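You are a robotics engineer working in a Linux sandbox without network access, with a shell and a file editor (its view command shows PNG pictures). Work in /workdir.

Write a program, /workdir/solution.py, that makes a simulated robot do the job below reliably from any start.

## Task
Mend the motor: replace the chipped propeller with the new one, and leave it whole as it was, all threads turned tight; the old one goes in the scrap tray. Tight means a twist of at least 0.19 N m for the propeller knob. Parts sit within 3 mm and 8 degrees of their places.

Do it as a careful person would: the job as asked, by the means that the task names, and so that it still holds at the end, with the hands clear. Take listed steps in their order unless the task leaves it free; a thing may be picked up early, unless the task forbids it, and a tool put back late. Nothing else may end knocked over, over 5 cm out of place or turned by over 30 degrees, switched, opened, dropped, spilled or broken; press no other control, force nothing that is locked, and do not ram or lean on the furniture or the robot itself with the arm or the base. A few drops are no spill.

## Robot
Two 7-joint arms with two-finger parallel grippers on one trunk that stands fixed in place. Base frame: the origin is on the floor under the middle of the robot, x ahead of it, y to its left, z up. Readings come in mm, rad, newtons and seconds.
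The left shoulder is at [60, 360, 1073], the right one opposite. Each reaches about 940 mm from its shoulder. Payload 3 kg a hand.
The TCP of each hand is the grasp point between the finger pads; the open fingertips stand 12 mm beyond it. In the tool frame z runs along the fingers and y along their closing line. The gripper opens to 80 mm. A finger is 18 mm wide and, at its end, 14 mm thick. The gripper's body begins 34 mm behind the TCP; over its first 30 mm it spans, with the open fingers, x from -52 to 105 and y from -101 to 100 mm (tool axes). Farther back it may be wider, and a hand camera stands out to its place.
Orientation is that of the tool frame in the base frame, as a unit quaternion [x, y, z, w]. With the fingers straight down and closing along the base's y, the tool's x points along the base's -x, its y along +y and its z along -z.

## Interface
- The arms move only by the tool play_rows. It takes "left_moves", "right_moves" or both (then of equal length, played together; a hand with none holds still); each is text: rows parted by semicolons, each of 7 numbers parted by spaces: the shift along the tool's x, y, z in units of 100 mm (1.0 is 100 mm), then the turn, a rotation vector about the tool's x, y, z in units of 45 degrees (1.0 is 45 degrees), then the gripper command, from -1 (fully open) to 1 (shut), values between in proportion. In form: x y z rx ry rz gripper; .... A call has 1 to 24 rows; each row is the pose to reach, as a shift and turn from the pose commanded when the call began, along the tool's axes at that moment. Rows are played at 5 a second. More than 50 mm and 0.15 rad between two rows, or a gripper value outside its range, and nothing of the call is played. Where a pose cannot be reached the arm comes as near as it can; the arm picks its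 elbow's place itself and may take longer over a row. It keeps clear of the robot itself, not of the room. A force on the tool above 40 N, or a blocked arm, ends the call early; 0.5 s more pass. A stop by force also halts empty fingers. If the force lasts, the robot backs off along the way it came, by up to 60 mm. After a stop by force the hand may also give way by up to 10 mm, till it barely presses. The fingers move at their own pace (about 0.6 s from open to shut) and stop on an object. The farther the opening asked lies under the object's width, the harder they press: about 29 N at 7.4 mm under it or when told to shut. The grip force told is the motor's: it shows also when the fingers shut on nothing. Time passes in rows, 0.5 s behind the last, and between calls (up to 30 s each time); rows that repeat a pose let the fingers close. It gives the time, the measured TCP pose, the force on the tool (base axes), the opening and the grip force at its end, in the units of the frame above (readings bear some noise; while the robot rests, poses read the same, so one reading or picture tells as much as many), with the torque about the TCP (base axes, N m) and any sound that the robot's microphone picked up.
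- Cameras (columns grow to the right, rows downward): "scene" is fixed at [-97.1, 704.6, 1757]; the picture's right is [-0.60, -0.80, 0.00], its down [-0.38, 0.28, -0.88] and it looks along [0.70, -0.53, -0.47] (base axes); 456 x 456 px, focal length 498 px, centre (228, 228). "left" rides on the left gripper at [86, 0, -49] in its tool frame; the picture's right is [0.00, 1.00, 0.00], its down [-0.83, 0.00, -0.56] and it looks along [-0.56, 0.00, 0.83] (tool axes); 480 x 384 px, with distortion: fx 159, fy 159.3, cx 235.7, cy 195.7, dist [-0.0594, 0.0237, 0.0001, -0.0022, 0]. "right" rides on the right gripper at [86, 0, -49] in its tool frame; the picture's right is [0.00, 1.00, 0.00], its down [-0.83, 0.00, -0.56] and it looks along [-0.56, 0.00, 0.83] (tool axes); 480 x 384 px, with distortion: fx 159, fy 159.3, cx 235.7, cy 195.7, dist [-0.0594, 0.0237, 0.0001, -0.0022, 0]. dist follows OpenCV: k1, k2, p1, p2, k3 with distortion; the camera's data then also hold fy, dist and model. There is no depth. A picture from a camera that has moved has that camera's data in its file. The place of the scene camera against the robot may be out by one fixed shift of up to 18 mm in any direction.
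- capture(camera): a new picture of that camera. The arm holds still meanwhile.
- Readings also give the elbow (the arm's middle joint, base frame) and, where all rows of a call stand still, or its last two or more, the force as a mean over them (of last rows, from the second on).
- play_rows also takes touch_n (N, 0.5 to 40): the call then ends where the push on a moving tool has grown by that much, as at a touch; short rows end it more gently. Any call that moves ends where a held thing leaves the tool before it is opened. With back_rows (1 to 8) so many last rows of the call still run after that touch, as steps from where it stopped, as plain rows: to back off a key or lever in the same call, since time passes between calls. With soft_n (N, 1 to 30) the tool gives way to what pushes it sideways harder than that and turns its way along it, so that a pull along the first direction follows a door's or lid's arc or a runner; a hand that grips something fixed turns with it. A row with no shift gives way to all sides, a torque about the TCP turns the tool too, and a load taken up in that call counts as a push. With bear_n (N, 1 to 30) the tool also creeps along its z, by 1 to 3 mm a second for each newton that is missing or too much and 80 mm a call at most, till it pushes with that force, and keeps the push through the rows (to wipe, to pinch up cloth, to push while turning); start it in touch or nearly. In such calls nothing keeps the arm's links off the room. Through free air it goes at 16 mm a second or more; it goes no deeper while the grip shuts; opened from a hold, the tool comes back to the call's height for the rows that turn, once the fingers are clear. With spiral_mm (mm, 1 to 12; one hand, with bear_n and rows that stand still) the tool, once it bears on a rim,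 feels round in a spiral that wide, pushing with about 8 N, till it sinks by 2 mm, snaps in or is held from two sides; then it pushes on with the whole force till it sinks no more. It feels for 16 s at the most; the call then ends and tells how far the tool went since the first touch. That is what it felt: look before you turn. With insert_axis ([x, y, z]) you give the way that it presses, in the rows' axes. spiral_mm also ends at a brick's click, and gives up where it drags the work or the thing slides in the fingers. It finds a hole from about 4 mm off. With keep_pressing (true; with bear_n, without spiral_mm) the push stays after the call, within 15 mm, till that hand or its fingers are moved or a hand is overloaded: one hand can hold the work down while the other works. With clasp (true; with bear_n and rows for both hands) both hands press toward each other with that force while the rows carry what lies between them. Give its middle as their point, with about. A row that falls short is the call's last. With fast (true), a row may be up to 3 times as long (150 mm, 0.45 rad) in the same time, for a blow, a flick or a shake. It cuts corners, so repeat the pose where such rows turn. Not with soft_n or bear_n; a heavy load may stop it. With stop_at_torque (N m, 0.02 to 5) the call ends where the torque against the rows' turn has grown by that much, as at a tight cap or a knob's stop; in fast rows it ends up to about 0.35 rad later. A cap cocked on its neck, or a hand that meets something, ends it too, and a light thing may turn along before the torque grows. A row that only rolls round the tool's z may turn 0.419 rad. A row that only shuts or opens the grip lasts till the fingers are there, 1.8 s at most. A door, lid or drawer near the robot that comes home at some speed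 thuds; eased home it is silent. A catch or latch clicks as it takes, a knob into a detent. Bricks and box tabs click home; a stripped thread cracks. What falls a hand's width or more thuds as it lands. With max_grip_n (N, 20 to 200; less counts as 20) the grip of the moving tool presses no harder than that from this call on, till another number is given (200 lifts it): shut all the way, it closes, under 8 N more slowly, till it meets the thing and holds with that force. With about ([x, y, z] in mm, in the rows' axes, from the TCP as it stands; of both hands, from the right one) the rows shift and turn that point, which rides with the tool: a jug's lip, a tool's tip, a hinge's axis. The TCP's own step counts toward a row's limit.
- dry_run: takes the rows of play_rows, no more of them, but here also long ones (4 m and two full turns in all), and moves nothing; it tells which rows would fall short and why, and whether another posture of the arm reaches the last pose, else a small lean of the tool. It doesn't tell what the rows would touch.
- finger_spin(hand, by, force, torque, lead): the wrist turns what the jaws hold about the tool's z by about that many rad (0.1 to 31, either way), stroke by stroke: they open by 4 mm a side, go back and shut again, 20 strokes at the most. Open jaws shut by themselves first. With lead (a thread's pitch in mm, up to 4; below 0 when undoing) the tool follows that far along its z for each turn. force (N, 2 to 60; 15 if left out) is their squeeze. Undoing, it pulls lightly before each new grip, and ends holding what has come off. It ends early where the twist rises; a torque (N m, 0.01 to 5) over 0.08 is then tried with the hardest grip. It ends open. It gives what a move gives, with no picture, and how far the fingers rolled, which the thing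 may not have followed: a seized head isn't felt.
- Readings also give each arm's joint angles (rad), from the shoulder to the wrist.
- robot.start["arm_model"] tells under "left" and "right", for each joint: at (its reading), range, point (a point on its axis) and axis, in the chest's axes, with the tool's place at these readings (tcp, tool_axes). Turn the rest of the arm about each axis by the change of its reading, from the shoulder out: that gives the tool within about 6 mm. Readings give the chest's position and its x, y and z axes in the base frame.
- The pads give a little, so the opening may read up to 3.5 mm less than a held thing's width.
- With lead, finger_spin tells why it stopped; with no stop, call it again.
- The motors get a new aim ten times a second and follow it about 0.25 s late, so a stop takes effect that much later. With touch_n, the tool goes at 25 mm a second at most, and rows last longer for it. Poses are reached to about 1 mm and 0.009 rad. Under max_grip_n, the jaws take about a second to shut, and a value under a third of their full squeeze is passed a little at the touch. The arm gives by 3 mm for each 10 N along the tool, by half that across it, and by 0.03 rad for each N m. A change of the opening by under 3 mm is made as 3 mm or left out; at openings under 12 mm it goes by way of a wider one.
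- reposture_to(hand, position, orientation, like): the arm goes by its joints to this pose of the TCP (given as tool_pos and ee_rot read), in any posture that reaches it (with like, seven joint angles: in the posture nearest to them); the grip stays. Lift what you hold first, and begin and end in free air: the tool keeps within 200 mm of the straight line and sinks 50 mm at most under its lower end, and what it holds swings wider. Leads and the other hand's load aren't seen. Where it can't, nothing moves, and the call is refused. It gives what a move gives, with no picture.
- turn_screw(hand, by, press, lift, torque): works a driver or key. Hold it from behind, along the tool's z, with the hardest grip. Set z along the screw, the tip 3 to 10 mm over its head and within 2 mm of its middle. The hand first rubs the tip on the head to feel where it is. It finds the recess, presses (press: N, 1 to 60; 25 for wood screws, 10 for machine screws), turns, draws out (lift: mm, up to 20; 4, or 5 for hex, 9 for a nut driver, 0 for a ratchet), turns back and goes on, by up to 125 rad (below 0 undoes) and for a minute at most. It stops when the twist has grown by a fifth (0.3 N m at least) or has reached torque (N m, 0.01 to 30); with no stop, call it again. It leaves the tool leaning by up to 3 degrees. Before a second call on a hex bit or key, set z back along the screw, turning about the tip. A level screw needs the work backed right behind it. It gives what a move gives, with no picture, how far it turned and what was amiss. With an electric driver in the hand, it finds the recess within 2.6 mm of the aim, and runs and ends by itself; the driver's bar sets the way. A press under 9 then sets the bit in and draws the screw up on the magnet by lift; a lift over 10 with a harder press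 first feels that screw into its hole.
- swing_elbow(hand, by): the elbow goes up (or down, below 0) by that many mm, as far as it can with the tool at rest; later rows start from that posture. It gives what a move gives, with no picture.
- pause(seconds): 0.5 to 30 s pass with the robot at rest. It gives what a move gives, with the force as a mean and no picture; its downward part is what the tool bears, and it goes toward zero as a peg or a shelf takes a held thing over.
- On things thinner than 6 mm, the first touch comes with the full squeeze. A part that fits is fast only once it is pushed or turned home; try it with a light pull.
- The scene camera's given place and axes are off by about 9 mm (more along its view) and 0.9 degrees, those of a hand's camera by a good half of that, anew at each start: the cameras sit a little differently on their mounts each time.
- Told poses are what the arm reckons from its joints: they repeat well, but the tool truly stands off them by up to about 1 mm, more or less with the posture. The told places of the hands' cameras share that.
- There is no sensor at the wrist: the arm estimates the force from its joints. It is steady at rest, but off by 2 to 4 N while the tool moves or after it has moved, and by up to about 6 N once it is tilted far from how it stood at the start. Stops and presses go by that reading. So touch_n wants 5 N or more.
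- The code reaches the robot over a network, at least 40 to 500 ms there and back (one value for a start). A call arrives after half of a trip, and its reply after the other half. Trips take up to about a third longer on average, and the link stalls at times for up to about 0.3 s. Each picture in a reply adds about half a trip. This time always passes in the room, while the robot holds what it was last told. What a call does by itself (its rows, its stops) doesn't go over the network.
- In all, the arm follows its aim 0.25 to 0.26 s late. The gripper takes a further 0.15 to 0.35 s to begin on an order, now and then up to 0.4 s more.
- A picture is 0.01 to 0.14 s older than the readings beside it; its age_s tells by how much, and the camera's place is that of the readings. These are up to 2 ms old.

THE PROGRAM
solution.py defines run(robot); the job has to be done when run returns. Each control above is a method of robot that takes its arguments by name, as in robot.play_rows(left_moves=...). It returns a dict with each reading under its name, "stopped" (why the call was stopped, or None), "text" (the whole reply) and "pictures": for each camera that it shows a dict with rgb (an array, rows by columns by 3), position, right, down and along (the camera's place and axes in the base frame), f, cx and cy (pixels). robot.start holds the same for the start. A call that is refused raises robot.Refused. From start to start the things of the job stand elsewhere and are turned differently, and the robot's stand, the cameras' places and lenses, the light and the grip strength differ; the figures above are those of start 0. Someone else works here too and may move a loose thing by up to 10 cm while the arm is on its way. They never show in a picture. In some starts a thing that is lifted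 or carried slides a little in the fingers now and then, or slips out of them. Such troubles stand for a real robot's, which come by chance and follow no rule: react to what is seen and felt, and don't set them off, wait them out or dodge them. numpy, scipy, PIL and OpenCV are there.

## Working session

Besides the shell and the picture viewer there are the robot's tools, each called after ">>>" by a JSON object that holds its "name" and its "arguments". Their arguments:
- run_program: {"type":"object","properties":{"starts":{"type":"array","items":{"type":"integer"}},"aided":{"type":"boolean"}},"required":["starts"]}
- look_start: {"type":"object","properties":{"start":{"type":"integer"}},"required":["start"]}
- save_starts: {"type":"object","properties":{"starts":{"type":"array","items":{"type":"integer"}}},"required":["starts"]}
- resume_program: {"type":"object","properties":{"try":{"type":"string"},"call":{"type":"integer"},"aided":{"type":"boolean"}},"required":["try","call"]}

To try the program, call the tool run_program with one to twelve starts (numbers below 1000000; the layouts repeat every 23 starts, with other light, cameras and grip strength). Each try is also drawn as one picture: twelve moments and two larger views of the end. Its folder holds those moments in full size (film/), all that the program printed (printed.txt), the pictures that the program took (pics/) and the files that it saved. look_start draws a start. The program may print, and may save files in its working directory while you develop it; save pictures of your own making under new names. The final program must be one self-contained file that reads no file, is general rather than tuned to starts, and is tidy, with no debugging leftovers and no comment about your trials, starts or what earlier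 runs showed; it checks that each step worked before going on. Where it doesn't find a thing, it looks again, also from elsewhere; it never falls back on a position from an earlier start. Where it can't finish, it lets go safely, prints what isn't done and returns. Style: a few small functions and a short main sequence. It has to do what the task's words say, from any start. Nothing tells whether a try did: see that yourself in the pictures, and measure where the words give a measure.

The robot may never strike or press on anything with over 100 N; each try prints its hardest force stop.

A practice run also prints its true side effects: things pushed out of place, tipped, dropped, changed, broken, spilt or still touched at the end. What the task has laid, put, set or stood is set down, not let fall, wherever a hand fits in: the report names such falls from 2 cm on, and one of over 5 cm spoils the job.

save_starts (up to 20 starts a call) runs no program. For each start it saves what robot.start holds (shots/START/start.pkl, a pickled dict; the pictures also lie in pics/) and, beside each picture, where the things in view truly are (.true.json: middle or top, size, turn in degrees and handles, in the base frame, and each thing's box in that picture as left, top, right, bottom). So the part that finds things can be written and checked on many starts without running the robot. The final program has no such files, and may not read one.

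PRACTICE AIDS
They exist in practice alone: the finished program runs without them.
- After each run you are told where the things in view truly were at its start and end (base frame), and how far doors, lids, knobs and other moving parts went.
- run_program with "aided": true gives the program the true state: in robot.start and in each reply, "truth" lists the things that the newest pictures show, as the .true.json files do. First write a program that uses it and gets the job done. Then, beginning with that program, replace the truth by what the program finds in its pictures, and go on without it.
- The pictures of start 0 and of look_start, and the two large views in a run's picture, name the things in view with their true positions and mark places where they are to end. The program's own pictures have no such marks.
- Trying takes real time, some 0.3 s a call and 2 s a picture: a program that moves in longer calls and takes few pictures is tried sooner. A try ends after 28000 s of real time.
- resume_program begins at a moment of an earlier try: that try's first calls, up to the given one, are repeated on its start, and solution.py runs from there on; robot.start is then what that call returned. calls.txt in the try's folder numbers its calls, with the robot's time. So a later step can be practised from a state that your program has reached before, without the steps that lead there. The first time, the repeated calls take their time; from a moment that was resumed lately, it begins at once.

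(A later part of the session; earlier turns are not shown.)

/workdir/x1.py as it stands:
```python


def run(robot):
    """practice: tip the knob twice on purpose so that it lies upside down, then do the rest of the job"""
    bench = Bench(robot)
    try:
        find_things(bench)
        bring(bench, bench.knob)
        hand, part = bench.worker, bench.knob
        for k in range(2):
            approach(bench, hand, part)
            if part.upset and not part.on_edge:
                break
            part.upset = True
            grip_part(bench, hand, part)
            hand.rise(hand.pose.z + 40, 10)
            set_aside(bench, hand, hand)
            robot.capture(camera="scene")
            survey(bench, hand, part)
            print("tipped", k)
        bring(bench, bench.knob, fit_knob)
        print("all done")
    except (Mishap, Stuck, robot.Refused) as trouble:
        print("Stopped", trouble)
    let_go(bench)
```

```bash
cd /workdir && wc -l main.py dev.py x1.py && sed -n 1,420p main.py
```

```text
  972 main.py
   67 dev.py
   25 x1.py
 1064 total
"""Mend the motor: knob and washer off, propellers swapped, washer on, knob turned tight.

The hand nearer to the motor does the work on it. A propeller whose place that hand can't reach
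passes to or from the other hand by way of the bench. A place is a complex number x + iy in the
base frame. Units: mm, degrees, N and N m.
"""
from dataclasses import dataclass, replace
from typing import NamedTuple

import cv2
import numpy as np
from scipy.optimize import least_squares
from scipy.spatial.transform import Rotation

SHAFT_TIP = 287      # over the bench
OVERHEAD = 340       # height over the bench at which a loaded hand clears everything
FINGERTIP = 12       # beyond the TCP
STIFFNESS = 1.7      # of the arm, N/mm
TWIST = 0.35         # tightening twist: the 0.19 asked, and room for the reading's error
WOOD, GREY, GREEN, RED, UNSEEN = range(5)
HUES = np.array([0.16 - 0.31j, -0.04j, -0.3 - 0.36j, 0.47 - 0.12j])  # log(R/G) + i log(B/G)


class Mishap(Exception):
    """A step went wrong and may be tried again."""


class Stuck(Exception):
    """The job can't go on."""


# ---------------------------------------------------------------- shapes

class Pose(NamedTuple):
    """At yaw 0 a hand's camera is on the robot's side and its jaws close along y. At pitch 0 the
    fingers point straight down; more pitch raises the camera's side."""
    at: complex
    z: float
    yaw: float = 0
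    pitch: float = 0

    def but(self, **changes):
        return self._replace(**changes)

    def up(self, by):
        return self.but(z=self.z + by)

    def off(self, other):
        return max(abs(a - b) for a, b in zip(self, other))

    def axes(self):
        return Rotation.from_euler("yz", [180 + self.pitch, self.yaw], degrees=True)


def turn(degrees):
    return np.exp(1j * np.radians(degrees))


def grid(half, cell):
    ticks = np.arange(-round(half / cell), round(half / cell) + 1) * cell
    return ticks[:, None] + 1j * ticks


def line(start, end, step):
    """Poses from start (left out) to end, no more than step and 7.5 degrees apart."""
    way = Pose(*(b - a for a, b in zip(start, end)))
    count = int(max(np.hypot(abs(way.at), way.z) / step, np.hypot(way.yaw, way.pitch) / 7.5)) + 1
    return [Pose(*(a + w * i / count for a, w in zip(start, way))) for i in range(1, count)] + [end]


def placed(solids, at, z, yaw):
    """Solids are upright cylinders (place, radius, foot, top); this shifts and turns them."""
    return [(at + p * turn(yaw), r, z + foot, z + top) for p, r, foot, top in solids]


MOTOR = ([(0, 45, 0, 222), (0, 22, 222, 292), (310 * turn(-65), 36, 0, 112), (530 * turn(-65), 80, 0, 210)]
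         + [(50 * turn(a), 38, 0, 62) for a in range(45, 360, 90)]                              # block
         + [(64 * turn(a), 44, 0, 20) for a in range(45, 360, 90)]                              # its foot
         + [(d * turn(115), 10, foot, 196) for d, foot in ((55, 85), (75, 115), (93, 145))]     # fin
         + [(d * turn(-65), 20, 105, 145) for d in range(60, 480, 25)])                         # tube

# The gripper and the right arm's wrist, as balls (place, height, radius) about the TCP.
GRIPPER = ([(1j * y, z, 32 - abs(y) / 14) for y in np.linspace(-81, 81, 7) for z in (62 - abs(y) / 12, 76)]
           + [(1j * y, z, 13) for y in (-46, 46) for z in (0, 20)]
           + [(-86, 58, 30), (-50, 80, 28), (30, 60, 24), (58, 128, 34)]
           + [(0, z, 50) for z in (125, 165, 207, 250)])
WRIST = [(-88, 207, 56), (-88 + 76j, 207, 56), (-160 + 65j, 250, 55), (-240 + 20j, 300, 62)]


@dataclass(eq=False)
class Thing:
    name: str
    colour: int
    outline: callable       # whether a place, in the thing's own axes, lies within it
    levels: tuple           # heights over its foot at which it has that outline
    solids: list
    radius: float
    height: float
    period: float           # it looks the same after this turn
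    grips: tuple = ()       # (TCP's place, tool's yaw, drawback) in its own axes
    width: float = 0        # between the jaws
    hold: float = 0         # TCP over its foot
    seat: float = 0         # its foot over the bench when it is on the shaft
    bore: tuple = ((5, 1),)  # circles round its hole: radius, and weight (above 0 if brighter outside)
    chamfer: float = 0.7    # their depth under its top
    at: complex = None
    yaw: float = 0
    on_shaft: bool = False
    proud: float = 0        # how far over its seat it is there
    upset: bool = False     # on its edge or upside down, after a fall
    on_edge: bool = False

    @property
    def small(self):
        return self.radius < 50

    def shape(self, on_edge):
        if not on_edge:
            return self
        return replace(self, outline=lambda p: (abs(p.real) < self.height / 2) & (abs(p.imag) < 0.8 * self.radius),
                       levels=(8, 22), period=180, grips=[(0, 0, 0), (0, 180, 0)])


def propeller(name):
    def outline(p):
        q = p * np.where(p.real < 0, -1, 1) - (63 - 3.7j)
        return (abs(p) < 29) | (np.hypot(q.real / 37.6, (q.imag + 0.19 * q.real) / 28) < 1)
    solids = [(0, 28, 0, 40)] + [(d * turn(-4), 31, 6, 35) for d in (-70, -52, 52, 70)]
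    grips = [(0, side + skew, abs(skew) / 5) for side in (0, 180) for skew in (0, -30, 30)]
    return Thing(name, GREY, outline, (22,), solids, 102, 40, 180, grips, 54, 35, 223)


def knob():
    grips = [(3 * turn(lobe), lobe + side, 0) for lobe in (0, 120, 240) for side in (-90, 90)]
    return Thing("knob", RED, lambda p: abs(p) < 18 + 3 * np.cos(3 * np.angle(p)), (2, 14), [(0, 21, 0, 16)],
                 21, 16, 120, grips, 35.5, 13.5, 274, ((4.6, 1), (7.7, -1)), 0)


def washer():
    grips = [(0, yaw, 0) for yaw in range(0, 360, 30)]
    return Thing("washer", GREY, lambda p: abs(p) < 16, (1, 9), [(0, 16, 0, 10)], 16, 10, 1, grips, 30.7, 13.5, 263)


def tray():
    rim = ([complex(x, y) for x in range(-126, 127, 18) for y in (-66, 66)]
           + [complex(x, y) for x in (-126, 126) for y in range(-48, 49, 16)])
    return Thing("scrap tray", GREEN, lambda p: (abs(p.real) < 129) & (abs(p.imag) < 69), (2, 26),
                 [(p, 6, 0, 28) for p in rim], 148, 28, 180)


def card():
    """The instruction card, which leans back; its outline is a strip along its lower edge."""
    posts = [(complex(x, y), 20, 0, 1.4 * x + 40) for x in range(0, 161, 32) for y in range(-272, 273, 32)]
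    return Thing("card", GREY, lambda p: (abs(p.real) < 20) & (abs(p.imag) < 210), (0,), posts, 212, 265, 360)


# ---------------------------------------------------------------- seeing

def project(picture, mount, at, z):
    """Pixels of points, with the camera's told place and axes corrected by mount."""
    told = np.column_stack([picture["right"], picture["down"], picture["along"]])
    points = np.stack(np.broadcast_arrays(np.real(at), np.imag(at), z), -1)
    local = ((points - picture["position"]) @ told - mount[:3]) @ Rotation.from_rotvec(mount[3:]).as_matrix()
    depth = np.maximum(local[..., 2], np.hypot(local[..., 0], local[..., 1]) / 3 + 1e-6)
    x, y = local[..., 0] / depth, local[..., 1] / depth
    k1, k2, p1, p2, k3 = picture.get("dist", np.zeros(5))
    r = x * x + y * y
    gain = 1 + r * (k1 + r * (k2 + r * k3)) + 2 * (p1 * y + p2 * x)
    return np.stack([(x * gain + p2 * r) * picture["f"] + picture["cx"],
                     (y * gain + p1 * r) * picture.get("fy", picture["f"]) + picture["cy"]], -1)


class Photo:
    """A hand camera's picture, its pixels sorted by hue, with the bench's wood as the reference."""

    def __init__(self, picture, mount, blade_in_view):
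        self.picture, self.mount = picture, mount
        light = np.log(cv2.blur(np.float32(picture["rgb"]), (3, 3)) + 8)
        hue = light[..., 0] - light[..., 1] + 1j * (light[..., 2] - light[..., 1])
        row, column = np.indices(hue.shape)
        aside = abs(column - picture["cx"])
        gripper = (row > 305) | (row > 230) & (aside > 48)
        for window in (0.13, 0.1, 0.08):
            wood = (abs(hue - HUES[WOOD]) < window) & ~gripper
            if wood.mean() > 0.02:
                hue += HUES[WOOD] - hue[wood].mean()
        self.colours = np.uint8(abs(hue[..., None] - HUES).argmin(-1))
        for red in cv2.findContours(np.uint8(self.colours == RED), cv2.RETR_EXTERNAL, cv2.CHAIN_APPROX_SIMPLE)[0]:
            cv2.fillConvexPoly(self.colours, cv2.convexHull(red), RED)      # over brass and glare
        self.colours[gripper | blade_in_view & (aside < 100) & (self.colours == GREY)] = UNSEEN
        self.bare = np.uint8((abs(hue - HUES[WOOD]) < 0.13) & ~gripper)

    def past(self, solids):
        """The colours, with the grey that these solids account for counted as unseen."""
        colours = self.colours.copy()
        for at, radius, foot, top in solids:
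            rims = project(self.picture, self.mount, at + radius * turn(np.arange(0, 360, 30)), [[foot], [top]])
            cv2.fillConvexPoly(colours, cv2.convexHull(np.int32(rims.reshape(-1, 2))), UNSEEN)
        return np.where(self.colours == GREY, colours, self.colours)

    def plan(self, layer, area, z, smooth=cv2.INTER_NEAREST):
        """A layer of the picture, laid out over an area of places at the height z."""
        pixels = np.float32(project(self.picture, self.mount, area, z))
        return cv2.remap(layer, pixels, None, smooth, borderValue=UNSEEN)


def blur(layer, cells):
    return cv2.GaussianBlur(layer, (0, 0), cells)


def best(fits):
    return max(fits, key=lambda fit: fit[0])


def match_outline(photos, thing, near, foot, span, cell, yaws=(0,), others=()):
    """Where the thing's outline fits best within span of near: (score up to 1, place, yaw).

    Of several photos, two have to agree; in the rest the thing may be hidden."""
    fringe = min(thing.radius / 15, 5)
    size = thing.radius + fringe + 12
    area, fits = near + grid(span + size, cell), []
    colours = np.stack([[photo.plan(layer, area, foot + level) for level in thing.levels]
                        for photo in photos for layer in [photo.past(others)]], -1)
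    same, other = (colours == thing.colour).all(0), ((colours != thing.colour) & (colours != UNSEEN)).any(0)
    votes, seen = np.float32(same) - other, np.float32(same | other)

    def mean(mask):
        kernel = np.float32(mask / mask.sum())
        return np.atleast_3d(cv2.filter2D(votes, -1, kernel) / np.maximum(cv2.filter2D(seen, -1, kernel), 0.3) ** 0.7)

    for yaw in yaws:
        out = cell * cv2.distanceTransform(np.uint8(~thing.outline(grid(size, cell) / turn(yaw))), cv2.DIST_L2, 5)
        inside, around = mean(out == 0), mean((out > fringe) & (out <= fringe + 11))
        two = np.sort((inside - around) / 2 - abs(inside + around) / 4)[..., -2:]
        score = 0.75 * two[..., 0] + 0.25 * two[..., -1] - 2 * (abs(area - near) > span)
        fits.append((score.max(), area.flat[score.argmax()], yaw))
    return best(fits)


def match_bore(photo, part, near, z, span=9):
    """Where the circles round the part's hole fit best, its top being at z: (score, place)."""
    cell = 0.2
    area, patch = near + grid(span + 10, cell), grid(10, cell) + 1e-6
    green = photo.plan(np.float32(photo.picture["rgb"][..., 1]), area, z - part.chamfer, cv2.INTER_CUBIC)
    slope = np.array(np.gradient(blur(np.log(np.maximum(green, 0) + 20), 2), cell))
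    slope /= np.sqrt(np.hypot(*slope) + 0.02)
    rings = sum(weight * np.exp(-4 * (abs(patch) - radius) ** 2) for radius, weight in part.bore) / abs(patch)
    kernel = rings / abs(rings).sum() * patch / abs(patch)
    score = cv2.filter2D(slope[0], -1, kernel.real) + cv2.filter2D(slope[1], -1, kernel.imag)
    score[abs(area - near) > span] = -1
    return score.max(), area.flat[score.argmax()]


def match_blades(photos, at, foot, yaw):
    """A propeller's exact yaw, near the one given, from the edges of its twisted blades."""
    yaws, rim, score = yaw + np.arange(-12, 12, 0.25), turn(np.arange(-125, 126, 5)), 0
    for photo in photos:
        grey = blur(np.float32(photo.colours == GREY) + np.float32(photo.colours == UNSEEN) / 2, 1)
        for margin in (-2, 2):
            edge = 63 - 3.7j + (36.6 + margin) * (1 - 0.19j) * rim.real + 1j * (28 + margin) * rim.imag
            for side in (-1, 1):
                area, z = at + side * edge * turn(yaws[:, None]), foot + 23.6 + 17 * np.angle(edge)
                score -= margin * np.minimum(photo.plan(grey, area, z, cv2.INTER_LINEAR), 1).mean(1)
    return yaws[score.argmax()]


# ---------------------------------------------------------------- moving

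class Hand:
    def __init__(self, robot, side):
        self.robot, self.side, self.reply = robot, side, robot.start
        self.sign = 1 if side == "left" else -1
        self.shoulder = complex(*robot.start["arm_model"][side]["point"][0][:2])
        self.opening = 80
        self.aim = self.axes = None     # as commanded: the rows count from here
        self.aim_as_read()
        self.mount = np.zeros(6)        # how the camera sits off its told place and axes
        self.sights = []                # (photo, pixel of the knob's middle), to work that out from
        self.load = None
        self.offset, self.twist = 0, 0  # the load's place and yaw in the hand

    def read(self, name):
        return self.reply[f"{self.side}_{name}"]

    @property
    def pose(self):
        x, y, z = self.read("tool_pos")
        yaw, pitch, _ = (Rotation.from_quat(self.read("ee_rot")) * Pose(0, 0).axes()).as_euler("ZYX", degrees=True)
        return Pose(complex(x, y), z, self.unwrap(yaw, complex(x, y)), 5 * round(pitch / 5))

    def aim_as_read(self, sag=0):
        self.aim, self.axes = self.pose.up(-sag), Rotation.from_quat(self.read("ee_rot"))

    def bearing(self, at):
        return np.degrees(np.angle(at - self.shoulder))

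    def easy_yaw(self, at):
        """The middle of the wrist's range, which spans a good 150 degrees either way."""
        return self.bearing(at) - 45 * self.sign

    def unwrap(self, yaw, at):
        return (yaw - self.easy_yaw(at) + 180) % 360 - 180 + self.easy_yaw(at)

    def yaws(self, at, first, period):
        """Those of the yaws first + k * period that the wrist allows, the nearest first."""
        yaws, now = self.unwrap(first + np.arange(0, 360, period), at), self.aim.yaw
        return sorted(yaws[abs(yaws - self.easy_yaw(at)) < 145], key=lambda yaw: abs(yaw - now))

    def reaches(self, pose, spare=0):
        """Whether the wrist, 207 mm behind the TCP and 88 mm off the tool's axis, is within the arm's length."""
        level = (self.shoulder - pose.at) / turn(pose.yaw)
        side = complex(level.real, self.reply["chest position"][2] - pose.z) * turn(pose.pitch)
        return np.hypot(np.hypot(side.real, level.imag) - 88, side.imag - 207) < 712 - spare

    def nearest(self, pose):
        while not self.reaches(pose):
            pose = pose.but(at=pose.at - 2 * turn(self.bearing(pose.at)))
        return pose

    def balls(self, pose):
        """Places, heights and radii of balls that stand for the wrist, the gripper and the load."""
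        swing = turn(self.bearing(pose.at) - pose.yaw)
        p, z, r = np.array([(complex(p.real, -self.sign * p.imag) * swing, z, r) for p, z, r in WRIST] + GRIPPER).T
        side = (p.real + 1j * z) / turn(pose.pitch)
        balls = np.array([side.real + 1j * p.imag, side.imag, r])
        if self.load:
            p, r, foot, top = np.array(placed(self.load.solids, self.offset, -self.load.hold, self.twist)).T
            balls = np.c_[balls, [p, (foot + top) / 2, r]]
        return pose.at + balls[0] * turn(pose.yaw), pose.z + balls[1], balls[2]

    def holds(self, part):
        return -4 < self.read("width") - part.width < 6 and self.read("grasp_force") > 8

    def play(self, rows, **options):
        """Play rows (shift in mm, turn in degrees, in the tool's axes); whether they were cut short."""
        text = "; ".join(" ".join(f"{value:.5f}" for value in (*np.divide(row[:3], 100), *np.divide(row[3:], 45),
                                                               1 - self.opening / 40)) for row in rows)
        self.reply = self.robot.play_rows(**{f"{self.side}_moves": text}, **options)
        cut_short = bool(self.reply["stopped"]) or "out of reach" in self.reply["text"]
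        if cut_short or "spiral_mm" in options:
            self.aim_as_read()
        elif "about" in options:
            self.aim_as_read(self.read("force")[2] / STIFFNESS * ("bear_n" in options))
        if self.load and not self.holds(self.load):
            part, self.load = self.load, None
            raise Mishap(f"the {part.name} slipped out of the fingers")
        return cut_short

    def push(self, goal, step, **options):
        """Aim along a line to a pose, which a thing may keep the tool from; whether it was cut short."""
        poses = line(self.aim, goal, step)
        for first in range(0, len(poses), 22):
            batch, start, back = poses[first:first + 22], self.aim, self.axes.inv()
            rows = [(*back.apply([(pose.at - start.at).real, (pose.at - start.at).imag, pose.z - start.z]),
                     *(back * pose.axes()).as_rotvec(degrees=True)) for pose in [start] + batch]
            self.aim, self.axes = batch[-1], batch[-1].axes()
            if self.play(rows if np.linalg.norm(rows[0]) > 1 else rows[1:], **options):
                return True
        return False

    def move(self, goal, step=18, within=1.5):
        """Go through free air to a pose, and make sure of being there."""
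        for _ in range(4):
            self.push(goal, step)
            if self.reply["stopped"]:
                raise Mishap(f"the {self.side} hand was {self.reply['stopped']}")
            if self.pose.off(goal) < within:
                return
            self.aim_as_read()
        if self.pose.off(goal) > 4:
            raise Mishap(f"the {self.side} hand fell short")

    def rise(self, z, step=18):
        if self.pose.z < z - 2:
            self.move(self.nearest(self.aim.but(z=z)), step, within=3)

    def feel(self, z, force=7):
        """Go down towards z until something bears the hand; the height at which it stands."""
        for _ in range(4):
            before = self.pose.z
            stopped = self.push(self.aim.but(z=z), 3.5, touch_n=force)
            if not stopped or not z + 2 < self.pose.z < before - 1:
                break
        height = self.pose.z
        if height > self.aim.z + 2:
            self.push(self.aim.but(z=height), 5)
        return height

    def anchored(self):
        """Whether the load resists a light pull."""
        z = self.pose.z
        self.push(self.aim.but(z=z + 8), 2)
        risen = self.pose.z - z
        self.push(self.aim.but(z=z), 2)
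        return risen < 2.5

    def jaws(self, opening):
        if opening != self.opening:
            self.opening = opening
            self.play([np.zeros(6)] * 2)

    def grasp(self, part):
        self.jaws(0)
        if not self.holds(part):
            raise Mishap(f"the fingers missed the {part.name}")
        pose = self.pose
        self.load, self.offset, self.twist = part, (part.at - pose.at) / turn(pose.yaw), part.yaw - pose.yaw

    def release(self):
        """Open the jaws a little, note where the load stays, and draw the fingers up off it."""
        part, pose, self.load = self.load, self.pose, None
        part.at, part.yaw = pose.at + self.offset * turn(pose.yaw), pose.yaw + self.twist
        self.jaws(part.width + 16)
        self.rise(pose.z + 40, 10)

    def roll(self, degrees, rows, **options):
        """Turn the load clockwise about its own axis; why that stopped, if it did."""
        self.play([(0, 0, 0, 0, 0, degrees * i / rows) for i in range(1, rows + 1)],
                  about=[float(-self.offset.real), float(self.offset.imag), 0], **options)
        return self.reply["stopped"] or ""
```

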